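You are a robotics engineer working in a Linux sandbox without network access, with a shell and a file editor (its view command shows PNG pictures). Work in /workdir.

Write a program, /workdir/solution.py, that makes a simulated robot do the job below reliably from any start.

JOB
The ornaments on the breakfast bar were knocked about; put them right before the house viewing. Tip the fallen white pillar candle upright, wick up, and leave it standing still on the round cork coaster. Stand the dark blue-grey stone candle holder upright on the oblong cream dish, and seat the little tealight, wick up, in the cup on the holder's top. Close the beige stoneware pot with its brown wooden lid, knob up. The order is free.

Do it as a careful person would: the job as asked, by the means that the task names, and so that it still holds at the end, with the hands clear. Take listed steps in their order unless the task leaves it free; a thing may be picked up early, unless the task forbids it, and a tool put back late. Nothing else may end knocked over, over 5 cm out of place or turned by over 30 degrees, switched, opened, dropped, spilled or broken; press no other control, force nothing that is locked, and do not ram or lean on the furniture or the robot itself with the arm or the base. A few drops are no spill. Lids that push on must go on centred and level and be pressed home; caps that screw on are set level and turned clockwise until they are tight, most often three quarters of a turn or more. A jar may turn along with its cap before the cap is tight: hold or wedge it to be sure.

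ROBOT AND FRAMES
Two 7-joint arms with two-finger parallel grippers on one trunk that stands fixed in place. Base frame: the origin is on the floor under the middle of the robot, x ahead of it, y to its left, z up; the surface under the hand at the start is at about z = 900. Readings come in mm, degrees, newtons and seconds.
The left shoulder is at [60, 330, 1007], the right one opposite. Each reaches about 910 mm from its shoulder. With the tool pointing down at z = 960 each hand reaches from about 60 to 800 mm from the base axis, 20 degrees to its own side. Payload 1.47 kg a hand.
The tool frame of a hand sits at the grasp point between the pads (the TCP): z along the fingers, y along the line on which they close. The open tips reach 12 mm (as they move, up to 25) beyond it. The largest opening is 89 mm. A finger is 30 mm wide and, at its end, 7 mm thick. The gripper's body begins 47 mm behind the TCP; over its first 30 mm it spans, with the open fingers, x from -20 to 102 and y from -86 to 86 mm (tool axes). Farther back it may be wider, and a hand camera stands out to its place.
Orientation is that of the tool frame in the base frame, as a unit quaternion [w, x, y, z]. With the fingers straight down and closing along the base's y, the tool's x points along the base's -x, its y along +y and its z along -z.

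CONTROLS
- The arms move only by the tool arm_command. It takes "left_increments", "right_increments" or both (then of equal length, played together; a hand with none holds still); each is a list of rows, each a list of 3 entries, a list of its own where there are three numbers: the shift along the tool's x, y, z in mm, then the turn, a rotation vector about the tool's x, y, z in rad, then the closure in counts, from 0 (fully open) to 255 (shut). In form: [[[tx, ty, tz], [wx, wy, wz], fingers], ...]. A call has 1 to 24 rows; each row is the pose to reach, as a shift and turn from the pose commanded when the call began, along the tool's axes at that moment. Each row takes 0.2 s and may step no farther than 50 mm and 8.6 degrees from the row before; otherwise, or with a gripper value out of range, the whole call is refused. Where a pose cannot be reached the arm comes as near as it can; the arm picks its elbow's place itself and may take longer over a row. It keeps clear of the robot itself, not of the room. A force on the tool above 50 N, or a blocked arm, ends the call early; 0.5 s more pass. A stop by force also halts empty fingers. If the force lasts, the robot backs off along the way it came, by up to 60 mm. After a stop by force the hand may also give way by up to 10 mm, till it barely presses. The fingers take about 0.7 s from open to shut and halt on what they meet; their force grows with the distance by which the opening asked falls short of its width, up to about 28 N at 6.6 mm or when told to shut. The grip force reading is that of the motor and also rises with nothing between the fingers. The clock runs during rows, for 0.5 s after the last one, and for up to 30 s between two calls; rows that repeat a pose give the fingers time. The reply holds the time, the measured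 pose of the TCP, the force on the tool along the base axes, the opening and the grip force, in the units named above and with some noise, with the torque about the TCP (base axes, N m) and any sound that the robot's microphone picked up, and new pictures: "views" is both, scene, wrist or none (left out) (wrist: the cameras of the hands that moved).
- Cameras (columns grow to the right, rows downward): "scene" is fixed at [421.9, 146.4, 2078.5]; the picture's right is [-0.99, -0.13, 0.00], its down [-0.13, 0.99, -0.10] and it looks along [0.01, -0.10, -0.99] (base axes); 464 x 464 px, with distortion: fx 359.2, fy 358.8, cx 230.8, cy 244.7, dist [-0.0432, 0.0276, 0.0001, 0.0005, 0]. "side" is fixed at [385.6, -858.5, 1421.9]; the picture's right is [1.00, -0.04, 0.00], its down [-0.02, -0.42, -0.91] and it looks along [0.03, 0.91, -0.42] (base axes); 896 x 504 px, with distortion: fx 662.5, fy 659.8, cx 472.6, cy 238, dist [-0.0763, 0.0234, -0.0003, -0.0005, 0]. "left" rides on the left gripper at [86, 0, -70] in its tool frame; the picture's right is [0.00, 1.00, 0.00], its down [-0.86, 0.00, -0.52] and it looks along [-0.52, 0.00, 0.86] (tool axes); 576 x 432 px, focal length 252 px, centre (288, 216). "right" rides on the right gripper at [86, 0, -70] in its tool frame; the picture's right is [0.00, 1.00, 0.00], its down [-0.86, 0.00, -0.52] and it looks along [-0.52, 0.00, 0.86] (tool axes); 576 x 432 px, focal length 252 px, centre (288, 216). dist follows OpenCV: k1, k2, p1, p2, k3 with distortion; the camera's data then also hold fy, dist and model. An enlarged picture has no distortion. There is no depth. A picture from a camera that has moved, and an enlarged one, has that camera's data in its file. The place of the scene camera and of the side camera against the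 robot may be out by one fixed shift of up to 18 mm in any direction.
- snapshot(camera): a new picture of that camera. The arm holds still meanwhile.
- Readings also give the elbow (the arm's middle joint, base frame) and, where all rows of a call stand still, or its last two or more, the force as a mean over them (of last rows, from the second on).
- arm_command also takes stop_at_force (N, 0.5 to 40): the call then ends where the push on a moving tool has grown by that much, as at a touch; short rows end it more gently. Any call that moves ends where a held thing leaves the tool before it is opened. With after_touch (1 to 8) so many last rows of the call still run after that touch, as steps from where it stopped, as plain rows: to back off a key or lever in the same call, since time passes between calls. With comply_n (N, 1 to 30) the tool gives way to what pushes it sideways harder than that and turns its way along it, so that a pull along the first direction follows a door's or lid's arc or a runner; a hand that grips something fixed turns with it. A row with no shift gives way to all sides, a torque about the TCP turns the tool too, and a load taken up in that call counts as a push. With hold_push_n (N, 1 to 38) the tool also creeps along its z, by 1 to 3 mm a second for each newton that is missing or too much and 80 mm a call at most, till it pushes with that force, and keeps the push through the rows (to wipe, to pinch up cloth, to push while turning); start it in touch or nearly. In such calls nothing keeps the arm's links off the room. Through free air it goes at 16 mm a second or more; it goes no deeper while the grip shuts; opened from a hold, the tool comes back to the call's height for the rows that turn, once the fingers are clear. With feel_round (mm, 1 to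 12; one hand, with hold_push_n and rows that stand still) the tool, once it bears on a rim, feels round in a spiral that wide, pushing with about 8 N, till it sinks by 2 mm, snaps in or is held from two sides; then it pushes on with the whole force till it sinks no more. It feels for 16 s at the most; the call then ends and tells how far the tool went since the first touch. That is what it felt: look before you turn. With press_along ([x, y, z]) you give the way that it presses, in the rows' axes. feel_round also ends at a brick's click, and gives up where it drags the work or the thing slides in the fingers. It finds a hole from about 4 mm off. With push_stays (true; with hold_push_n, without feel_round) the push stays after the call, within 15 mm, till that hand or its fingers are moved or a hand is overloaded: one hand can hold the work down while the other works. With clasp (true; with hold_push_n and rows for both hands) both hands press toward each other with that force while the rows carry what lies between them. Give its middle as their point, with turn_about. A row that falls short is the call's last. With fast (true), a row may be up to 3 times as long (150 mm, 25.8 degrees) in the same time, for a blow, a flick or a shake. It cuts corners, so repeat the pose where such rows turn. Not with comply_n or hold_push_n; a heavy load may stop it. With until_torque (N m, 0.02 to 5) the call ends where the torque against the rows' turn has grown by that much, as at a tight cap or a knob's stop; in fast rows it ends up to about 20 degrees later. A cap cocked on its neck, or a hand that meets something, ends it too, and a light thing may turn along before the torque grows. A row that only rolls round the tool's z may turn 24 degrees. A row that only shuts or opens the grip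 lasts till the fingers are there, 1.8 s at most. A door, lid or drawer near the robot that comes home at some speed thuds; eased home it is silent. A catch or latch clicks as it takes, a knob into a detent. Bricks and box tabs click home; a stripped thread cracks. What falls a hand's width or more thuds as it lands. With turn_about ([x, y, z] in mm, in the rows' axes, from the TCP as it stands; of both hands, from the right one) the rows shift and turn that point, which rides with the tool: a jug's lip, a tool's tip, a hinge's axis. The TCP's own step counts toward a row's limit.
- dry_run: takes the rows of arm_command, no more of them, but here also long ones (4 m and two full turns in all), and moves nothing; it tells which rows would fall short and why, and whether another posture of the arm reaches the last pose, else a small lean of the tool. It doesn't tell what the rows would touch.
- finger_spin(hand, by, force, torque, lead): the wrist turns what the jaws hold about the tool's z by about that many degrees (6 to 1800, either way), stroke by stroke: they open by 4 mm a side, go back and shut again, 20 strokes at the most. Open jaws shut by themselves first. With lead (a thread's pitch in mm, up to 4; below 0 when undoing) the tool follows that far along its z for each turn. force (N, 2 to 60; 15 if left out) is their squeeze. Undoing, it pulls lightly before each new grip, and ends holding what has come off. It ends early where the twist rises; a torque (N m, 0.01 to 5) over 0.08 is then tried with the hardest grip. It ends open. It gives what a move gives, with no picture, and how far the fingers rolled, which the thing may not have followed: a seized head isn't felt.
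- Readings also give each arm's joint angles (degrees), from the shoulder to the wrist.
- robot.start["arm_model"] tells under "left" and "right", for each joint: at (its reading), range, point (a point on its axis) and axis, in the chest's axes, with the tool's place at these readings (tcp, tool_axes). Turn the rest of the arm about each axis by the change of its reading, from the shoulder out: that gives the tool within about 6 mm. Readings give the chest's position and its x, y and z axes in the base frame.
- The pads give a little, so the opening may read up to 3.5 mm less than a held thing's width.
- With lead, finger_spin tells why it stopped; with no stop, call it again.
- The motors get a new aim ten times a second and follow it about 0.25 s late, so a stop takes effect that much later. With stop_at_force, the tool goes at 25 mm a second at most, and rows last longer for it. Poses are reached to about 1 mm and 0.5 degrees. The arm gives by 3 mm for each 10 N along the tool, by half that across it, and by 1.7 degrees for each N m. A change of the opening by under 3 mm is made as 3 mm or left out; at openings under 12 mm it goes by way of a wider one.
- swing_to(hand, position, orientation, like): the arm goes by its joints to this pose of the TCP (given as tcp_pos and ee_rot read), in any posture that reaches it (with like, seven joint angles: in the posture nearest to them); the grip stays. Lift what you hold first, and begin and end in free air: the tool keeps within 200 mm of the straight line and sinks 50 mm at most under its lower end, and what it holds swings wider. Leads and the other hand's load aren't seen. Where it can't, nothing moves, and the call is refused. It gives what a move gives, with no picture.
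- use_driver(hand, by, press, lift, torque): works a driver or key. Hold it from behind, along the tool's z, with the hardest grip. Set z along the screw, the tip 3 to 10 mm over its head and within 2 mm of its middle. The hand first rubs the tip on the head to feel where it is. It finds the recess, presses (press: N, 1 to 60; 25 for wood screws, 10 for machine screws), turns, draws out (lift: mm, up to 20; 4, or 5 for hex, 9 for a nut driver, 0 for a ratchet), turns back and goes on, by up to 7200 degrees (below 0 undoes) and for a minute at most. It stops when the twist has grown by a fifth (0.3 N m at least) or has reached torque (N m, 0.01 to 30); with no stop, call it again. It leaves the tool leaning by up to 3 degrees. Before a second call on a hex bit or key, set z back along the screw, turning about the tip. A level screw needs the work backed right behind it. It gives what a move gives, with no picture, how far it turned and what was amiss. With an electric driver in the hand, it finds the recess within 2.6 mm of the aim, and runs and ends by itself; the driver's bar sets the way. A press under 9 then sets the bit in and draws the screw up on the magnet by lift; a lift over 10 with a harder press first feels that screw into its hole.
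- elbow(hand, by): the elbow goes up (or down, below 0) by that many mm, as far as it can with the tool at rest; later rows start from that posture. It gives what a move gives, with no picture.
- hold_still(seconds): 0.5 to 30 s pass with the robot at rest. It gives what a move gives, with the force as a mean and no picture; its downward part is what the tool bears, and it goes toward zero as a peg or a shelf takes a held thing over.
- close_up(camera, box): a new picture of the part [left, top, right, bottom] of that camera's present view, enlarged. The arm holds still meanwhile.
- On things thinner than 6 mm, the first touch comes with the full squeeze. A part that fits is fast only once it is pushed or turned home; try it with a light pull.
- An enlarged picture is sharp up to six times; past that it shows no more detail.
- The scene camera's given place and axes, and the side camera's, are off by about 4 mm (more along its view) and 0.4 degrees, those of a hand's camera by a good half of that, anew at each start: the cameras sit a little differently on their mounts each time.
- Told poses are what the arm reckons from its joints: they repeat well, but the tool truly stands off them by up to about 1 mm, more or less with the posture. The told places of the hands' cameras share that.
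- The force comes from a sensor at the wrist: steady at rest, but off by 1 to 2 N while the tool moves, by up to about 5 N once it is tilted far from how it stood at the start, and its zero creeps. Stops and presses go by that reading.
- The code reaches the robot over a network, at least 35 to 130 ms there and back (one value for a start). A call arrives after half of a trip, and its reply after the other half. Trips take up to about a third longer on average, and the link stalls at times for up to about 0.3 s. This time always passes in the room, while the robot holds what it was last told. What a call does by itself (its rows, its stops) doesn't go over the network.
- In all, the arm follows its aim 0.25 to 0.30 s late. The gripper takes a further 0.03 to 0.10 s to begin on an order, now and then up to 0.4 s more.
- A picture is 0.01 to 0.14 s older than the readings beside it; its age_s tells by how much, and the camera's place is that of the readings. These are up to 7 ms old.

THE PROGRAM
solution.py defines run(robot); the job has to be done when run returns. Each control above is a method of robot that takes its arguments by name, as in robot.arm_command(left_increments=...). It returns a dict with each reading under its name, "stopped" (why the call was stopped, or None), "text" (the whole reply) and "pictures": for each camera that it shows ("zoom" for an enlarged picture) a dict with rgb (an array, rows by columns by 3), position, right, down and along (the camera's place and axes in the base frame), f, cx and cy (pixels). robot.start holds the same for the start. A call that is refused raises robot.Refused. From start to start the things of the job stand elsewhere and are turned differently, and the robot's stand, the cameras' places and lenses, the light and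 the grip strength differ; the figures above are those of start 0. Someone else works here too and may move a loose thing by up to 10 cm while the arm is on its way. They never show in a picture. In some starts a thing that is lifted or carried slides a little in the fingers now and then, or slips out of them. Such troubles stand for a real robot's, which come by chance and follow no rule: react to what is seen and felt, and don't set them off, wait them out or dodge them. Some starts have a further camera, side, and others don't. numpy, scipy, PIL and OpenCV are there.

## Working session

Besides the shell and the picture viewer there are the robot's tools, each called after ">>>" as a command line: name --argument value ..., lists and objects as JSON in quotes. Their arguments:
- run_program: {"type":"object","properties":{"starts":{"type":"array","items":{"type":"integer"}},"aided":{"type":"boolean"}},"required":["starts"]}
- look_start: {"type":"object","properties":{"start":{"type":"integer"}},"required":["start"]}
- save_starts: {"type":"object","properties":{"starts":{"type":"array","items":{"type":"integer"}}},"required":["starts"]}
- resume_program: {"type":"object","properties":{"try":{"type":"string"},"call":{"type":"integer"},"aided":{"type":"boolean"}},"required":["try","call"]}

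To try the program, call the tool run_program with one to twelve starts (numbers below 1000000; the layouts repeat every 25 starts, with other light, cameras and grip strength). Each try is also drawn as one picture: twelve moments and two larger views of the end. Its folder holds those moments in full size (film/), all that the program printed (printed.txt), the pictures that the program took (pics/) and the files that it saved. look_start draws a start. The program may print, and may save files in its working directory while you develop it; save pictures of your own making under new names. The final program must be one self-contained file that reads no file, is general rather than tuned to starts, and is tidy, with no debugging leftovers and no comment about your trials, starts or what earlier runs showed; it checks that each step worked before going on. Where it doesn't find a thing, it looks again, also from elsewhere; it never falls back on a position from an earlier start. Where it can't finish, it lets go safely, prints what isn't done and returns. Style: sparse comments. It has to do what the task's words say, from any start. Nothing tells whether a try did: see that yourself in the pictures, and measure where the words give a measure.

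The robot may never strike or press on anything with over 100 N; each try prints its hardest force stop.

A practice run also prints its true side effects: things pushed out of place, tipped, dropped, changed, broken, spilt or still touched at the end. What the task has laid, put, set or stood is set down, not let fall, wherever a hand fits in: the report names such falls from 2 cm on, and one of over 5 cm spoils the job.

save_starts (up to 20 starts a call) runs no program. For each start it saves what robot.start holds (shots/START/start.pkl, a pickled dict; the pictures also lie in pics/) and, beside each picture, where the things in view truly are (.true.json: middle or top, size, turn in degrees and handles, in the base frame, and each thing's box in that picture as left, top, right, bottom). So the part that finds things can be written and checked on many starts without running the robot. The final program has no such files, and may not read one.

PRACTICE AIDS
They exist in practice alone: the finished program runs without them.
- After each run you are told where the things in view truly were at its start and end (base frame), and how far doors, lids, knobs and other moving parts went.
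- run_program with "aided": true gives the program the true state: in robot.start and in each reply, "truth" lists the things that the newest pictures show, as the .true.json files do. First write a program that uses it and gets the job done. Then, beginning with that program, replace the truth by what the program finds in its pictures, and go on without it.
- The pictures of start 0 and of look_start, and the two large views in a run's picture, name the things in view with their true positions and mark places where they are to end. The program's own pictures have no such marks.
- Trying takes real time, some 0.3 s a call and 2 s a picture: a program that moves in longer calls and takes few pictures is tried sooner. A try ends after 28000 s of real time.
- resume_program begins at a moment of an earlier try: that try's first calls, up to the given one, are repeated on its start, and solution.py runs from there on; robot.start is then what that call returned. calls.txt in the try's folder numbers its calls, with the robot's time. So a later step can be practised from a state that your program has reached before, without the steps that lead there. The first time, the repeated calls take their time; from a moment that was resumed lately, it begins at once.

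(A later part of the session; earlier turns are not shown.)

```bash
cd /workdir; mkdir -p tools dev; cat > tools/tab.py <<'E'
import pickle, json, glob, sys, numpy as np
def truth(n):
    d={}
    for f in glob.glob(f'shots/{n}/pics/*.true.json'):
        for t in json.load(open(f))['things']: d[t['name']]=t
    return d
if __name__=='__main__':
  for n in range(40):
    s=pickle.load(open(f'shots/{n}/start.pkl','rb'))
    d=truth(n)
    print(n, 'L',s['left_tcp_pos'],'R',s['right_tcp_pos'],'chest',s['chest position'], [ (c,p['rgb'].shape[:2],np.round(p['position']).tolist()) for c,p in s['pictures'].items() if c in('scene','side')])
    for k,t in sorted(d.items()):
        print('    ',k,t.get('centre',t.get('top')),t['size'],t.get('yaw'),t.get('tilt'),t.get('foot_top_z'))
E
python3 tools/tab.py | head -245
```

```text
0 L [348.1, 180.3, 1241.7] R [372.5, -118.6, 1237.8] chest [0.2, 0.1, 1006.9] [('scene', (464, 464), [422.0, 146.0, 2078.0]), ('side', (504, 896), [386.0, -858.0, 1422.0])]
     butter dish [307.0, -149.0, 908.0] [190.0, 120.0, 16.0] 74.0 0 [900.0, 916.0]
     candle holder cup [684.0, -322.0, 1007.0] [42.0, 42.0] -90.0 None None
     coaster [458.0, 213.0, 903.0] [100.0, 100.0, 6.0] 170.0 0 [900.0, 906.0]
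     pillar candle [556.0, 55.0, 934.0] [68.0, 68.0, 119.0] -2.0 90 [894.0, 974.0]
     stone candle holder [684.0, -322.0, 962.0] [68.0, 77.0, 124.0] -68.0 0 [900.0, 1024.0]
     stoneware pot [441.0, 467.0, 937.0] [80.0, 80.0, 75.0] -152.0 0 [900.0, 975.0]
     tealight [346.0, 290.0, 908.0] [38.0, 38.0, 17.0] -75.0 0 [900.0, 917.0]
     wooden lid [550.0, -85.0, 916.0] [84.0, 84.0, 32.0] -89.0 0 [900.0, 932.0]
1 L [381.1, 90.3, 1203.5] R [360.1, -152.7, 1253.7] chest [-0.1, 0.1, 1007.0] [('scene', (464, 464), [393.0, 101.0, 2081.0]), ('side', (504, 896), [988.0, 733.0, 1480.0])]
     butter dish [357.0, -94.0, 908.0] [190.0, 120.0, 16.0] 53.0 0 [900.0, 916.0]
     candle holder cup [684.0, -372.0, 1007.0] [42.0, 42.0] -90.0 None None
     coaster [516.0, 287.0, 903.0] [100.0, 100.0, 6.0] -167.0 0 [900.0, 906.0]
     pillar candle [607.0, -1.0, 934.0] [68.0, 68.0, 119.0] 0.0 90 [899.0, 969.0]
     stone candle holder [684.0, -372.0, 962.0] [68.0, 77.0, 124.0] -68.0 0 [900.0, 1024.0]
     stoneware pot [315.0, 427.0, 937.0] [80.0, 80.0, 75.0] 35.0 0 [900.0, 975.0]
     tealight [446.0, 24.0, 908.0] [38.0, 38.0, 17.0] -145.0 0 [900.0, 917.0]
     wooden lid [550.0, -135.0, 916.0] [84.0, 84.0, 32.0] -89.0 0 [900.0, 932.0]
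2 L [368.0, 133.2, 1214.4] R [352.2, -172.5, 1242.3] chest [0.0, 0.1, 1006.9] [('scene', (464, 464), [598.0, 198.0, 1982.0]), ('side', (504, 896), [707.0, 820.0, 1369.0])]
     butter dish [474.0, -104.0, 908.0] [190.0, 120.0, 16.0] -91.0 0 [900.0, 916.0]
     candle holder cup [734.0, -372.0, 1007.0] [42.0, 42.0] -90.0 None None
     coaster [536.0, 274.0, 903.0] [100.0, 100.0, 6.0] -134.0 0 [900.0, 906.0]
     pillar candle [606.0, 5.0, 934.0] [68.0, 68.0, 119.0] -2.0 90 [894.0, 974.0]
     stone candle holder [734.0, -372.0, 962.0] [68.0, 77.0, 124.0] -68.0 0 [900.0, 1024.0]
     stoneware pot [386.0, 224.0, 937.0] [80.0, 80.0, 75.0] 97.0 0 [900.0, 975.0]
     tealight [708.0, -18.0, 908.0] [38.0, 38.0, 17.0] -140.0 0 [900.0, 917.0]
     wooden lid [600.0, -135.0, 916.0] [84.0, 84.0, 32.0] -89.0 0 [900.0, 932.0]
3 L [350.6, 175.2, 1233.9] R [365.7, -139.9, 1220.5] chest [0.0, 0.1, 1006.9] [('scene', (464, 464), [307.0, 226.0, 2082.0]), ('side', (504, 896), [283.0, -947.0, 1281.0])]
     butter dish [500.0, 88.0, 908.0] [190.0, 120.0, 16.0] 100.0 0 [900.0, 916.0]
     candle holder cup [684.0, -372.0, 1007.0] [42.0, 42.0] -90.0 None None
     coaster [471.0, 261.0, 903.0] [100.0, 100.0, 6.0] -7.0 0 [900.0, 906.0]
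     pillar candle [556.0, -10.0, 948.0] [68.0, 68.0, 119.0] -49.0 75 [895.0, 1001.0]
     stone candle holder [684.0, -372.0, 962.0] [68.0, 77.0, 124.0] -68.0 0 [900.0, 1024.0]
     stoneware pot [283.0, 449.0, 937.0] [80.0, 80.0, 75.0] 28.0 0 [900.0, 975.0]
     tealight [397.0, 362.0, 908.0] [38.0, 38.0, 17.0] -39.0 0 [900.0, 917.0]
     wooden lid [550.0, -135.0, 916.0] [84.0, 84.0, 32.0] -89.0 0 [900.0, 932.0]
4 L [460.4, 44.6, 1239.8] R [340.9, -193.3, 1236.3] chest [-0.0, -0.2, 1007.1] [('scene', (464, 464), [593.0, -75.0, 2021.0]), ('side', (504, 896), [649.0, 1125.0, 1555.0])]
     butter dish [333.0, -131.0, 908.0] [190.0, 120.0, 16.0] 8.0 0 [900.0, 916.0]
     candle holder cup [684.0, -422.0, 1007.0] [42.0, 42.0] -90.0 None None
     coaster [655.0, 47.0, 903.0] [100.0, 100.0, 6.0] -107.0 0 [900.0, 906.0]
     mug [720.0, 230.0, 947.0] [116.0, 78.0, 95.0] -120.0 0 [900.0, 995.0]
     pillar candle [556.0, -45.0, 934.0] [68.0, 68.0, 119.0] -2.0 90 [894.0, 974.0]
     stone candle holder [684.0, -422.0, 962.0] [68.0, 77.0, 124.0] -68.0 0 [900.0, 1024.0]
     stoneware pot [498.0, 287.0, 937.0] [80.0, 80.0, 75.0] -12.0 0 [900.0, 975.0]
     tealight [448.0, 32.0, 908.0] [38.0, 38.0, 17.0] -113.0 0 [900.0, 917.0]
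     wooden lid [550.0, -185.0, 916.0] [84.0, 84.0, 32.0] -89.0 0 [900.0, 932.0]
5 L [370.2, 127.2, 1192.7] R [345.2, -185.5, 1234.7] chest [0.1, -0.0, 1007.0] [('scene', (464, 464), [491.0, 129.0, 1999.0]), ('side', (504, 896), [97.0, 844.0, 1287.0])]
     butter dish [348.0, -172.0, 908.0] [190.0, 120.0, 16.0] 103.0 0 [900.0, 916.0]
     candle holder cup [684.0, -322.0, 1007.0] [42.0, 42.0] -90.0 None None
     coaster [677.0, 177.0, 903.0] [100.0, 100.0, 6.0] -172.0 0 [900.0, 906.0]
     leaf bunch [750.0, -370.0, 1092.0] [205.0, 153.0, 368.0] -90.0 1 [906.0, 1278.0]
     pillar candle [556.0, 55.0, 934.0] [68.0, 68.0, 119.0] -2.0 90 [894.0, 974.0]
     stone candle holder [684.0, -322.0, 962.0] [68.0, 77.0, 124.0] -68.0 0 [900.0, 1024.0]
     stoneware pot [425.0, 212.0, 937.0] [80.0, 80.0, 75.0] 144.0 0 [900.0, 975.0]
     tealight [470.0, 348.0, 908.0] [38.0, 38.0, 17.0] 17.0 0 [900.0, 917.0]
     wooden lid [550.0, -85.0, 916.0] [84.0, 84.0, 32.0] -89.0 0 [900.0, 932.0]
6 L [364.3, 143.3, 1155.4] R [337.0, -198.4, 1238.7] chest [-0.1, -0.2, 1007.1] [('scene', (464, 464), [711.0, -167.0, 1958.0]), ('side', (504, 896), [1149.0, 417.0, 1426.0])]
     butter dish [380.0, 103.0, 908.0] [190.0, 120.0, 16.0] -55.0 0 [900.0, 916.0]
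     candle holder cup [734.0, -372.0, 1007.0] [42.0, 42.0] -90.0 None None
     coaster [633.0, 216.0, 903.0] [100.0, 100.0, 6.0] -167.0 0 [900.0, 906.0]
     pillar candle [620.0, -8.0, 934.0] [68.0, 68.0, 119.0] -1.0 90 [887.0, 981.0]
     stone candle holder [734.0, -372.0, 962.0] [68.0, 77.0, 124.0] -68.0 0 [900.0, 1024.0]
     stoneware pot [550.0, 86.0, 937.0] [80.0, 80.0, 75.0] -23.0 0 [900.0, 975.0]
     tealight [741.0, 143.0, 908.0] [38.0, 38.0, 17.0] -24.0 0 [900.0, 917.0]
     wooden lid [600.0, -135.0, 916.0] [84.0, 84.0, 32.0] -89.0 0 [900.0, 932.0]
7 L [387.0, 62.3, 1168.4] R [344.2, -186.1, 1205.4] chest [-0.1, 0.1, 1007.0] [('scene', (464, 464), [761.0, 112.0, 2055.0]), ('side', (504, 896), [1016.0, 851.0, 1289.0])]
     butter dish [410.0, -294.0, 908.0] [190.0, 120.0, 16.0] -108.0 0 [900.0, 916.0]
     candle holder cup [734.0, -422.0, 1007.0] [42.0, 42.0] -90.0 None None
     coaster [518.0, 443.0, 903.0] [100.0, 100.0, 6.0] -68.0 0 [900.0, 906.0]
     pillar candle [604.0, -45.0, 934.0] [68.0, 68.0, 119.0] -2.0 90 [896.0, 972.0]
     stone candle holder [734.0, -422.0, 962.0] [68.0, 77.0, 124.0] -68.0 0 [900.0, 1024.0]
     stoneware pot [448.0, 133.0, 937.0] [80.0, 80.0, 75.0] -48.0 0 [900.0, 975.0]
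     tealight [557.0, 9.0, 908.0] [38.0, 38.0, 17.0] 36.0 0 [900.0, 917.0]
     wooden lid [600.0, -185.0, 916.0] [84.0, 84.0, 32.0] -89.0 0 [900.0, 932.0]
8 L [380.2, 94.5, 1188.4] R [319.8, -226.7, 1208.9] chest [0.1, -0.2, 1007.0] [('scene', (464, 464), [644.0, -87.0, 2009.0]), ('side', (504, 896), [174.0, 888.0, 1283.0])]
     butter dish [305.0, -129.0, 908.0] [190.0, 120.0, 16.0] 179.0 0 [900.0, 916.0]
     candle holder cup [684.0, -372.0, 1007.0] [42.0, 42.0] -90.0 None None
     coaster [535.0, 304.0, 903.0] [100.0, 100.0, 6.0] -42.0 0 [900.0, 906.0]
     pillar candle [556.0, 5.0, 934.0] [68.0, 68.0, 119.0] -2.0 90 [894.0, 974.0]
     stone candle holder [684.0, -372.0, 962.0] [68.0, 77.0, 124.0] -68.0 0 [900.0, 1024.0]
     stoneware pot [429.0, 172.0, 937.0] [80.0, 80.0, 75.0] 167.0 0 [900.0, 975.0]
     tealight [663.0, 122.0, 908.0] [38.0, 38.0, 17.0] -67.0 0 [900.0, 917.0]
     wooden lid [550.0, -135.0, 916.0] [84.0, 84.0, 32.0] -89.0 0 [900.0, 932.0]
9 L [370.2, 126.1, 1242.4] R [368.3, -132.6, 1161.9] chest [0.0, 0.1, 1007.0] [('scene', (464, 464), [382.0, 177.0, 2034.0]), ('side', (504, 896), [295.0, 953.0, 1350.0])]
     butter dish [338.0, -135.0, 908.0] [190.0, 120.0, 16.0] -147.0 0 [900.0, 916.0]
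     candle holder cup [684.0, -322.0, 1007.0] [42.0, 42.0] -90.0 None None
     coaster [447.0, 213.0, 903.0] [100.0, 100.0, 6.0] -165.0 0 [900.0, 906.0]
     leaf bunch [750.0, -370.0, 1092.0] [205.0, 153.0, 368.0] -90.0 1 [906.0, 1278.0]
     pillar candle [556.0, 56.0, 934.0] [68.0, 68.0, 119.0] -2.0 90 [894.0, 974.0]
     stone candle holder [684.0, -322.0, 962.0] [68.0, 77.0, 124.0] -68.0 0 [900.0, 1024.0]
     stoneware pot [433.0, 403.0, 937.0] [80.0, 80.0, 75.0] 102.0 0 [900.0, 975.0]
     tealight [612.0, 216.0, 908.0] [38.0, 38.0, 17.0] -36.0 0 [900.0, 917.0]
     wooden lid [550.0, -85.0, 916.0] [84.0, 84.0, 32.0] -89.0 0 [900.0, 932.0]
10 L [365.0, 141.9, 1215.5] R [343.4, -187.6, 1240.2] chest [0.1, -0.0, 1007.0] [('scene', (464, 464), [457.0, 235.0, 1991.0]), ('side', (504, 896), [909.0, 798.0, 1245.0])]
     butter dish [378.0, -73.0, 908.0] [190.0, 120.0, 16.0] 90.0 0 [900.0, 916.0]
     candle holder cup [684.0, -372.0, 1007.0] [42.0, 42.0] -90.0 None None
     coaster [517.0, 287.0, 903.0] [100.0, 100.0, 6.0] 173.0 0 [900.0, 906.0]
     pillar candle [556.0, 5.0, 934.0] [68.0, 68.0, 119.0] -2.0 90 [894.0, 974.0]
     stone candle holder [684.0, -372.0, 962.0] [68.0, 77.0, 124.0] -68.0 0 [900.0, 1024.0]
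     stoneware pot [404.0, 369.0, 937.0] [80.0, 80.0, 75.0] 179.0 0 [900.0, 975.0]
     tealight [761.0, 77.0, 908.0] [38.0, 38.0, 17.0] 25.0 0 [900.0, 917.0]
     wooden lid [550.0, -135.0, 916.0] [84.0, 84.0, 32.0] -89.0 0 [900.0, 932.0]
11 L [351.0, 172.7, 1255.3] R [365.5, -141.0, 1196.2] chest [0.1, 0.0, 1006.8] [('scene', (464, 464), [773.0, 290.0, 1984.0]), ('side', (504, 896), [1165.0, 643.0, 1433.0])]
     butter dish [465.0, 88.0, 908.0] [190.0, 120.0, 16.0] 168.0 0 [900.0, 916.0]
     candle holder cup [734.0, -322.0, 1007.0] [42.0, 42.0] -90.0 None None
     coaster [553.0, 447.0, 903.0] [100.0, 100.0, 6.0] -179.0 0 [900.0, 906.0]
     pillar candle [635.0, 55.0, 934.0] [68.0, 68.0, 119.0] 3.0 90 [890.0, 979.0]
     stone candle holder [734.0, -322.0, 962.0] [68.0, 77.0, 124.0] -68.0 0 [900.0, 1024.0]
     stoneware pot [381.0, 360.0, 937.0] [80.0, 80.0, 75.0] 116.0 0 [900.0, 975.0]
     tealight [681.0, 108.0, 908.0] [38.0, 38.0, 17.0] 179.0 0 [900.0, 917.0]
     wooden lid [600.0, -85.0, 916.0] [84.0, 84.0, 32.0] -89.0 0 [900.0, 932.0]
12 L [368.5, 132.9, 1237.4] R [424.7, -252.6, 1183.2] chest [0.3, 0.1, 1006.9] [('scene', (464, 464), [749.0, -59.0, 2040.0]), ('side', (504, 896), [344.0, 912.0, 1444.0])]
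     butter dish [423.0, -170.0, 908.0] [190.0, 120.0, 16.0] -128.0 0 [900.0, 916.0]
     candle holder cup [734.0, -422.0, 1007.0] [42.0, 42.0] -90.0 None None
     coaster [429.0, 405.0, 903.0] [100.0, 100.0, 6.0] 83.0 0 [900.0, 906.0]
     leaf bunch [800.0, -470.0, 1092.0] [205.0, 153.0, 368.0] -90.0 1 [906.0, 1278.0]
     pillar candle [606.0, -45.0, 934.0] [68.0, 68.0, 119.0] -2.0 90 [894.0, 974.0]
     stone candle holder [734.0, -422.0, 962.0] [68.0, 77.0, 124.0] -68.0 0 [900.0, 1024.0]
     stoneware pot [418.0, 123.0, 937.0] [80.0, 80.0, 75.0] 83.0 0 [900.0, 975.0]
     tealight [624.0, 265.0, 908.0] [38.0, 38.0, 17.0] 176.0 0 [900.0, 917.0]
     wooden lid [600.0, -185.0, 916.0] [84.0, 84.0, 32.0] -89.0 0 [900.0, 932.0]
13 L [369.4, 128.2, 1243.5] R [311.4, -237.4, 1225.9] chest [-0.1, 0.1, 1007.0] [('scene', (464, 464), [746.0, -74.0, 1997.0]), ('side', (504, 896), [970.0, 714.0, 1426.0])]
     butter dish [366.0, -105.0, 908.0] [190.0, 120.0, 16.0] -71.0 0 [900.0, 916.0]
     candle holder cup [734.0, -372.0, 1007.0] [42.0, 42.0] -90.0 None None
     coaster [539.0, 77.0, 903.0] [100.0, 100.0, 6.0] -67.0 0 [900.0, 906.0]
     pillar candle [605.0, 5.0, 934.0] [68.0, 68.0, 119.0] -3.0 90 [895.0, 972.0]
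     stone candle holder [734.0, -372.0, 962.0] [68.0, 77.0, 124.0] -68.0 0 [900.0, 1024.0]
     stoneware pot [495.0, 338.0, 937.0] [80.0, 80.0, 75.0] -74.0 0 [900.0, 975.0]
     tealight [652.0, -43.0, 908.0] [38.0, 38.0, 17.0] -26.0 0 [900.0, 917.0]
     wooden lid [600.0, -135.0, 916.0] [84.0, 84.0, 32.0] -89.0 0 [900.0, 932.0]
14 L [380.9, 91.1, 1164.3] R [317.0, -229.5, 1218.5] chest [0.2, -0.2, 1007.0] [('scene', (464, 464), [428.0, -321.0, 1965.0]), ('side', (504, 896), [966.0, 538.0, 1444.0])]
     butter dish [357.0, -150.0, 908.0] [190.0, 120.0, 16.0] -169.0 0 [900.0, 916.0]
     candle holder cup [684.0, -372.0, 1007.0] [42.0, 42.0] -90.0 None None
     coaster [492.0, 208.0, 903.0] [100.0, 100.0, 6.0] -88.0 0 [900.0, 906.0]
     pillar candle [556.0, 5.0, 934.0] [68.0, 68.0, 119.0] -2.0 90 [894.0, 974.0]
     stone candle holder [684.0, -372.0, 962.0] [68.0, 77.0, 124.0] -68.0 0 [900.0, 1024.0]
     stoneware pot [315.0, 119.0, 937.0] [80.0, 80.0, 75.0] 26.0 0 [900.0, 975.0]
     tealight [671.0, 27.0, 908.0] [38.0, 38.0, 17.0] 152.0 0 [900.0, 917.0]
     wooden lid [550.0, -135.0, 916.0] [84.0, 84.0, 32.0] -89.0 0 [900.0, 932.0]
15 L [355.2, 164.5, 1213.2] R [361.7, -149.9, 1180.7] chest [0.0, 0.1, 1006.9] [('scene', (464, 464), [368.0, 350.0, 1999.0]), ('side', (504, 896), [136.0, -824.0, 1263.0])]
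     butter dish [415.0, 212.0, 908.0] [190.0, 120.0, 16.0] -178.0 0 [900.0, 916.0]
     candle holder cup [734.0, -322.0, 1007.0] [42.0, 42.0] -90.0 None None
     coaster [610.0, 360.0, 903.0] [100.0, 100.0, 6.0] -90.0 0 [900.0, 906.0]
     pillar candle [606.0, 55.0, 934.0] [68.0, 68.0, 119.0] -2.0 90 [894.0, 974.0]
     stone candle holder [734.0, -322.0, 962.0] [68.0, 77.0, 124.0] -68.0 0 [900.0, 1024.0]
     stoneware pot [447.0, 431.0, 937.0] [80.0, 80.0, 75.0] -38.0 0 [900.0, 975.0]
     tealight [576.0, 270.0, 908.0] [38.0, 38.0, 17.0] -22.0 0 [900.0, 917.0]
     wooden lid [600.0, -85.0, 916.0] [84.0, 84.0, 32.0] -89.0 0 [900.0, 932.0]
16 L [365.7, 139.6, 1180.9] R [366.1, -139.9, 1166.8] chest [-0.3, -0.1, 1007.0] [('scene', (464, 464), [714.0, 259.0, 1983.0]), ('side', (504, 896), [47.0, -765.0, 1333.0])]
     butter dish [635.0, 72.0, 908.0] [190.0, 120.0, 16.0] 1.0 0 [900.0, 916.0]
     candle holder cup [734.0, -322.0, 1007.0] [42.0, 42.0] -90.0 None None
     coaster [550.0, 400.0, 903.0] [100.0, 100.0, 6.0] 78.0 0 [900.0, 906.0]
     pillar candle [605.0, 56.0, 946.0] [68.0, 68.0, 119.0] 32.0 96 [901.0, 990.0]
     stone candle holder [734.0, -322.0, 962.0] [68.0, 77.0, 124.0] -68.0 0 [900.0, 1024.0]
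     stoneware pot [420.0, 358.0, 937.0] [80.0, 80.0, 75.0] 60.0 0 [900.0, 975.0]
     tealight [614.0, 198.0, 908.0] [38.0, 38.0, 17.0] -22.0 0 [900.0, 917.0]
     wooden lid [600.0, -85.0, 916.0] [84.0, 84.0, 32.0] -89.0 0 [900.0, 932.0]
17 L [371.1, 122.3, 1155.2] R [357.6, -158.9, 1207.9] chest [0.1, -0.1, 1007.1] [('scene', (464, 464), [794.0, -16.0, 2070.0]), ('side', (504, 896), [982.0, 899.0, 1490.0])]
     butter dish [632.0, 54.0, 908.0] [190.0, 120.0, 16.0] -14.0 0 [900.0, 916.0]
     candle holder cup [734.0, -372.0, 1007.0] [42.0, 42.0] -90.0 None None
     coaster [545.0, 539.0, 903.0] [100.0, 100.0, 6.0] -152.0 0 [900.0, 906.0]
     pillar candle [615.0, -21.0, 947.0] [68.0, 68.0, 119.0] -28.0 77 [889.0, 1004.0]
     stone candle holder [734.0, -372.0, 962.0] [68.0, 77.0, 124.0] -68.0 0 [900.0, 1024.0]
     stoneware pot [363.0, 68.0, 937.0] [80.0, 80.0, 75.0] 139.0 0 [900.0, 975.0]
     tealight [597.0, 319.0, 908.0] [38.0, 38.0, 17.0] -47.0 0 [900.0, 917.0]
     wooden lid [600.0, -135.0, 916.0] [84.0, 84.0, 32.0] -89.0 0 [900.0, 932.0]
18 L [317.0, 46.7, 1184.2] R [311.6, -237.9, 1162.9] chest [0.2, -0.1, 1006.9] [('scene', (464, 464), [563.0, -161.0, 2012.0]), ('side', (504, 896), [351.0, -956.0, 1409.0])]
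     butter dish [336.0, -156.0, 908.0] [190.0, 120.0, 16.0] 154.0 0 [900.0, 916.0]
     candle holder cup [684.0, -422.0, 1007.0] [42.0, 42.0] -90.0 None None
     coaster [471.0, 245.0, 903.0] [100.0, 100.0, 6.0] -48.0 0 [900.0, 906.0]
     pillar candle [556.0, -45.0, 934.0] [68.0, 68.0, 119.0] -2.0 90 [894.0, 974.0]
     stone candle holder [684.0, -422.0, 962.0] [68.0, 77.0, 124.0] -68.0 0 [900.0, 1024.0]
     stoneware pot [519.0, 62.0, 937.0] [80.0, 80.0, 75.0] -99.0 0 [900.0, 975.0]
     tealight [714.0, 15.0, 908.0] [38.0, 38.0, 17.0] 43.0 0 [900.0, 917.0]
     wooden lid [550.0, -185.0, 916.0] [84.0, 84.0, 32.0] -89.0 0 [900.0, 932.0]
19 L [380.1, 92.1, 1211.0] R [349.2, -176.8, 1229.6] chest [-0.1, -0.1, 1006.9] [('scene', (464, 464), [579.0, 43.0, 2011.0]), ('side', (504, 896), [945.0, 647.0, 1458.0])]
     butter dish [325.0, -183.0, 908.0] [190.0, 120.0, 16.0] -72.0 0 [900.0, 916.0]
     candle holder cup [684.0, -372.0, 1007.0] [42.0, 42.0] -90.0 None None
     coaster [683.0, 110.0, 903.0] [100.0, 100.0, 6.0] 2.0 0 [900.0, 906.0]
     pillar candle [556.0, 6.0, 934.0] [68.0, 68.0, 119.0] -2.0 90 [894.0, 974.0]
     stone candle holder [684.0, -372.0, 962.0] [68.0, 77.0, 124.0] -68.0 0 [900.0, 1024.0]
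     stoneware pot [483.0, 147.0, 937.0] [80.0, 80.0, 75.0] 166.0 0 [900.0, 975.0]
     tealight [465.0, 335.0, 908.0] [38.0, 38.0, 17.0] 99.0 0 [900.0, 917.0]
     wooden lid [550.0, -135.0, 916.0] [84.0, 84.0, 32.0] -89.0 0 [900.0, 932.0]
20 L [384.5, 70.4, 1190.8] R [344.4, -186.1, 1264.1] chest [-0.2, 0.2, 1007.1] [('scene', (464, 464), [482.0, 216.0, 2017.0]), ('side', (504, 896), [228.0, 890.0, 1262.0])]
     butter dish [389.0, -98.0, 908.0] [190.0, 120.0, 16.0] 115.0 0 [900.0, 916.0]
     candle holder cup [684.0, -422.0, 1007.0] [42.0, 42.0] -90.0 None None
     coaster [612.0, 69.0, 903.0] [100.0, 100.0, 6.0] -92.0 0 [900.0, 906.0]
     pillar candle [556.0, -45.0, 934.0] [68.0, 68.0, 119.0] -2.0 90 [894.0, 974.0]
     stone candle holder [684.0, -422.0, 962.0] [68.0, 77.0, 124.0] -68.0 0 [900.0, 1024.0]
     stoneware pot [404.0, 356.0, 937.0] [80.0, 80.0, 75.0] 166.0 0 [900.0, 975.0]
     tealight [368.0, 189.0, 908.0] [38.0, 38.0, 17.0] 31.0 0 [900.0, 917.0]
     wooden lid [550.0, -185.0, 916.0] [84.0, 84.0, 32.0] -89.0 0 [900.0, 932.0]
21 L [304.8, 97.7, 1249.3] R [356.6, -161.8, 1195.0] chest [-0.0, -0.0, 1006.9] [('scene', (464, 464), [680.0, 332.0, 1995.0]), ('side', (504, 896), [346.0, 955.0, 1380.0])]
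     butter dish [393.0, -166.0, 908.0] [190.0, 120.0, 16.0] -111.0 0 [900.0, 916.0]
     candle holder cup [734.0, -372.0, 1007.0] [42.0, 42.0] -90.0 None None
     coaster [527.0, 248.0, 903.0] [100.0, 100.0, 6.0] 98.0 0 [900.0, 906.0]
     pillar candle [606.0, 6.0, 934.0] [68.0, 68.0, 119.0] -2.0 90 [894.0, 974.0]
     stone candle holder [734.0, -372.0, 962.0] [68.0, 77.0, 124.0] -68.0 0 [900.0, 1024.0]
     stoneware pot [492.0, 416.0, 937.0] [80.0, 80.0, 75.0] -66.0 0 [900.0, 975.0]
     tealight [477.0, 135.0, 908.0] [38.0, 38.0, 17.0] -133.0 0 [900.0, 917.0]
     wooden lid [600.0, -135.0, 916.0] [84.0, 84.0, 32.0] -89.0 0 [900.0, 932.0]
22 L [376.3, 104.9, 1211.3] R [309.4, -240.1, 1169.3] chest [0.0, -0.1, 1007.1] [('scene', (464, 464), [443.0, -234.0, 2001.0]), ('side', (504, 896), [526.0, -951.0, 1452.0])]
     butter dish [310.0, -110.0, 908.0] [190.0, 120.0, 16.0] -57.0 0 [900.0, 916.0]
     candle holder cup [684.0, -422.0, 1007.0] [42.0, 42.0] -90.0 None None
     coaster [576.0, 146.0, 903.0] [100.0, 100.0, 6.0] -152.0 0 [900.0, 906.0]
     pillar candle [556.0, -45.0, 934.0] [68.0, 68.0, 119.0] -2.0 90 [894.0, 974.0]
     stone candle holder [684.0, -422.0, 962.0] [68.0, 77.0, 124.0] -68.0 0 [900.0, 1024.0]
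     stoneware pot [416.0, 188.0, 937.0] [80.0, 80.0, 75.0] 86.0 0 [900.0, 975.0]
     tealight [626.0, -15.0, 908.0] [38.0, 38.0, 17.0] -57.0 0 [900.0, 917.0]
     wooden lid [550.0, -185.0, 916.0] [84.0, 84.0, 32.0] -89.0 0 [900.0, 932.0]
23 L [382.5, 82.5, 1186.1] R [336.4, -200.9, 1154.8] chest [-0.0, -0.1, 1007.0] [('scene', (464, 464), [815.0, 58.0, 2048.0]), ('side', (504, 896), [1168.0, 733.0, 1362.0])]
     butter dish [363.0, -81.0, 908.0] [190.0, 120.0, 16.0] -12.0 0 [900.0, 916.0]
     candle holder cup [734.0, -372.0, 1007.0] [42.0, 42.0] -90.0 None None
     coaster [488.0, 487.0, 903.0] [100.0, 100.0, 6.0] -164.0 0 [900.0, 906.0]
     pillar candle [634.0, -1.0, 934.0] [68.0, 68.0, 119.0] -2.0 90 [887.0, 981.0]
     stone candle holder [734.0, -372.0, 962.0] [68.0, 77.0, 124.0] -68.0 0 [900.0, 1024.0]
     stoneware pot [319.0, 149.0, 937.0] [80.0, 80.0, 75.0] -175.0 0 [900.0, 975.0]
     tealight [495.0, 12.0, 908.0] [38.0, 38.0, 17.0] 179.0 0 [900.0, 917.0]
     wooden lid [600.0, -135.0, 916.0] [84.0, 84.0, 32.0] -89.0 0 [900.0, 932.0]
24 L [376.7, 106.0, 1177.6] R [316.3, -230.8, 1183.3] chest [-0.1, 0.1, 1007.1] [('scene', (464, 464), [521.0, 43.0, 2107.0]), ('side', (504, 896), [712.0, 973.0, 1396.0])]
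     butter dish [380.0, -186.0, 908.0] [190.0, 120.0, 16.0] 149.0 0 [900.0, 916.0]
     candle holder cup [684.0, -422.0, 1007.0] [42.0, 42.0] -90.0 None None
     coaster [505.0, 474.0, 903.0] [100.0, 100.0, 6.0] -45.0 0 [900.0, 906.0]
     mug [720.0, 230.0, 947.0] [116.0, 78.0, 95.0] -120.0 0 [900.0, 995.0]
     pillar candle [556.0, -45.0, 934.0] [68.0, 68.0, 119.0] -2.0 90 [894.0, 974.0]
     stone candle holder [684.0, -422.0, 962.0] [68.0, 77.0, 124.0] -68.0 0 [900.0, 1024.0]
     stoneware pot [412.0, 36.0, 937.0] [80.0, 80.0, 75.0] -79.0 0 [900.0, 975.0]
     tealight [610.0, -49.0, 908.0] [38.0, 38.0, 17.0] 19.0 0 [900.0, 917.0]
     wooden lid [550.0, -185.0, 916.0] [84.0, 84.0, 32.0] -89.0 0 [900.0, 932.0]
25 L [373.4, 118.4, 1212.8] R [345.7, -183.8, 1210.9] chest [-0.0, 0.1, 1006.9] [('scene', (464, 464), [526.0, 130.0, 2071.0]), ('side', (504, 896), [395.0, 996.0, 1463.0])]
     butter dish [307.0, -149.0, 908.0] [190.0, 120.0, 16.0] 74.0 0 [900.0, 916.0]
     candle holder cup [684.0, -322.0, 1007.0] [42.0, 42.0] -90.0 None None
     coaster [458.0, 213.0, 903.0] [100.0, 100.0, 6.0] 170.0 0 [900.0, 906.0]
     leaf bunch [750.0, -370.0, 1092.0] [205.0, 153.0, 368.0] -90.0 1 [906.0, 1278.0]
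     pillar candle [556.0, 55.0, 934.0] [68.0, 68.0, 119.0] -2.0 90 [894.0, 974.0]
     stone candle holder [684.0, -322.0, 962.0] [68.0, 77.0, 124.0] -68.0 0 [900.0, 1024.0]
     stoneware pot [441.0, 467.0, 937.0] [80.0, 80.0, 75.0] -152.0 0 [900.0, 975.0]
     tealight [346.0, 290.0, 908.0] [38.0, 38.0, 17.0] -75.0 0 [900.0, 917.0]
     wooden lid [550.0, -85.0, 916.0] [84.0, 84.0, 32.0] -89.0 0 [900.0, 932.0]
26 L [366.1, 138.3, 1195.3] R [357.9, -158.2, 1180.3] chest [0.1, -0.0, 1007.0] [('scene', (464, 464), [710.0, 45.0, 2033.0]), ('side', (504, 896), [1032.0, 772.0, 1294.0])]
     butter dish [357.0, -94.0, 908.0] [190.0, 120.0, 16.0] 53.0 0 [900.0, 916.0]
     candle holder cup [684.0, -372.0, 1007.0] [42.0, 42.0] -90.0 None None
     coaster [516.0, 287.0, 903.0] [100.0, 100.0, 6.0] -167.0 0 [900.0, 906.0]
     pillar candle [607.0, -1.0, 934.0] [68.0, 68.0, 119.0] 0.0 90 [899.0, 969.0]Traceback (most recent call last):
  File "/workdir/tools/tab.py", line 13, in <module>
    print('    ',k,t.get('centre',t.get('top')),t['size'],t.get('yaw'),t.get('tilt'),t.get('foot_top_z'))
    ~~~~~^^^^^^^^^^^^^^^^^^^^^^^^^^^^^^^^^^^^^^^^^^^^^^^^^^^^^^^^^^^^^^^^^^^^^^^^^^^^^^^^^^^^^^^^^^^^^^^^
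BrokenPipeError: [Errno 32] Broken pipe
```

```bash
cd /workdir; cat > tools/mont.py <<'E'
import cv2, sys, numpy as np
def mont(files, cols, out, scale=1.0, labels=None):
    ims=[cv2.imread(f) if isinstance(f,str) else f for f in files]
    ims=[cv2.resize(i,None,fx=scale,fy=scale,interpolation=cv2.INTER_AREA if scale<1 else cv2.INTER_CUBIC) for i in ims]
    h=max(i.shape[0] for i in ims); w=max(i.shape[1] for i in ims)
    rows=(len(ims)+cols-1)//cols
    M=np.zeros((rows*h,cols*w,3),np.uint8)
    for k,i in enumerate(ims):
        y,x=k//cols*h,k%cols*w
        M[y:y+i.shape[0],x:x+i.shape[1]]=i
        l=labels[k] if labels else (files[k][-22:] if isinstance(files[k],str) else str(k))
        cv2.putText(M,l,(x+3,y+14),0,0.45,(0,0,0),3);cv2.putText(M,l,(x+3,y+14),0,0.45,(0,255,255),1)
    cv2.imwrite(out,M)
if __name__=='__main__':
    mont(sys.argv[4:],int(sys.argv[2]),sys.argv[1],float(sys.argv[3]))
E
python3 tools/mont.py dev/m1.png 4 1 $(for i in $(seq 0 11); do echo shots/$i/pics/000_scene.png; done)
python3 tools/mont.py dev/m2.png 4 1 $(for i in $(seq 12 23); do echo shots/$i/pics/000_scene.png; done)
python3 tools/mont.py dev/m3.png 3 1 $(for i in $(seq 0 8); do echo shots/$i/pics/000_right.png; done)

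```

```text
(no output)
```

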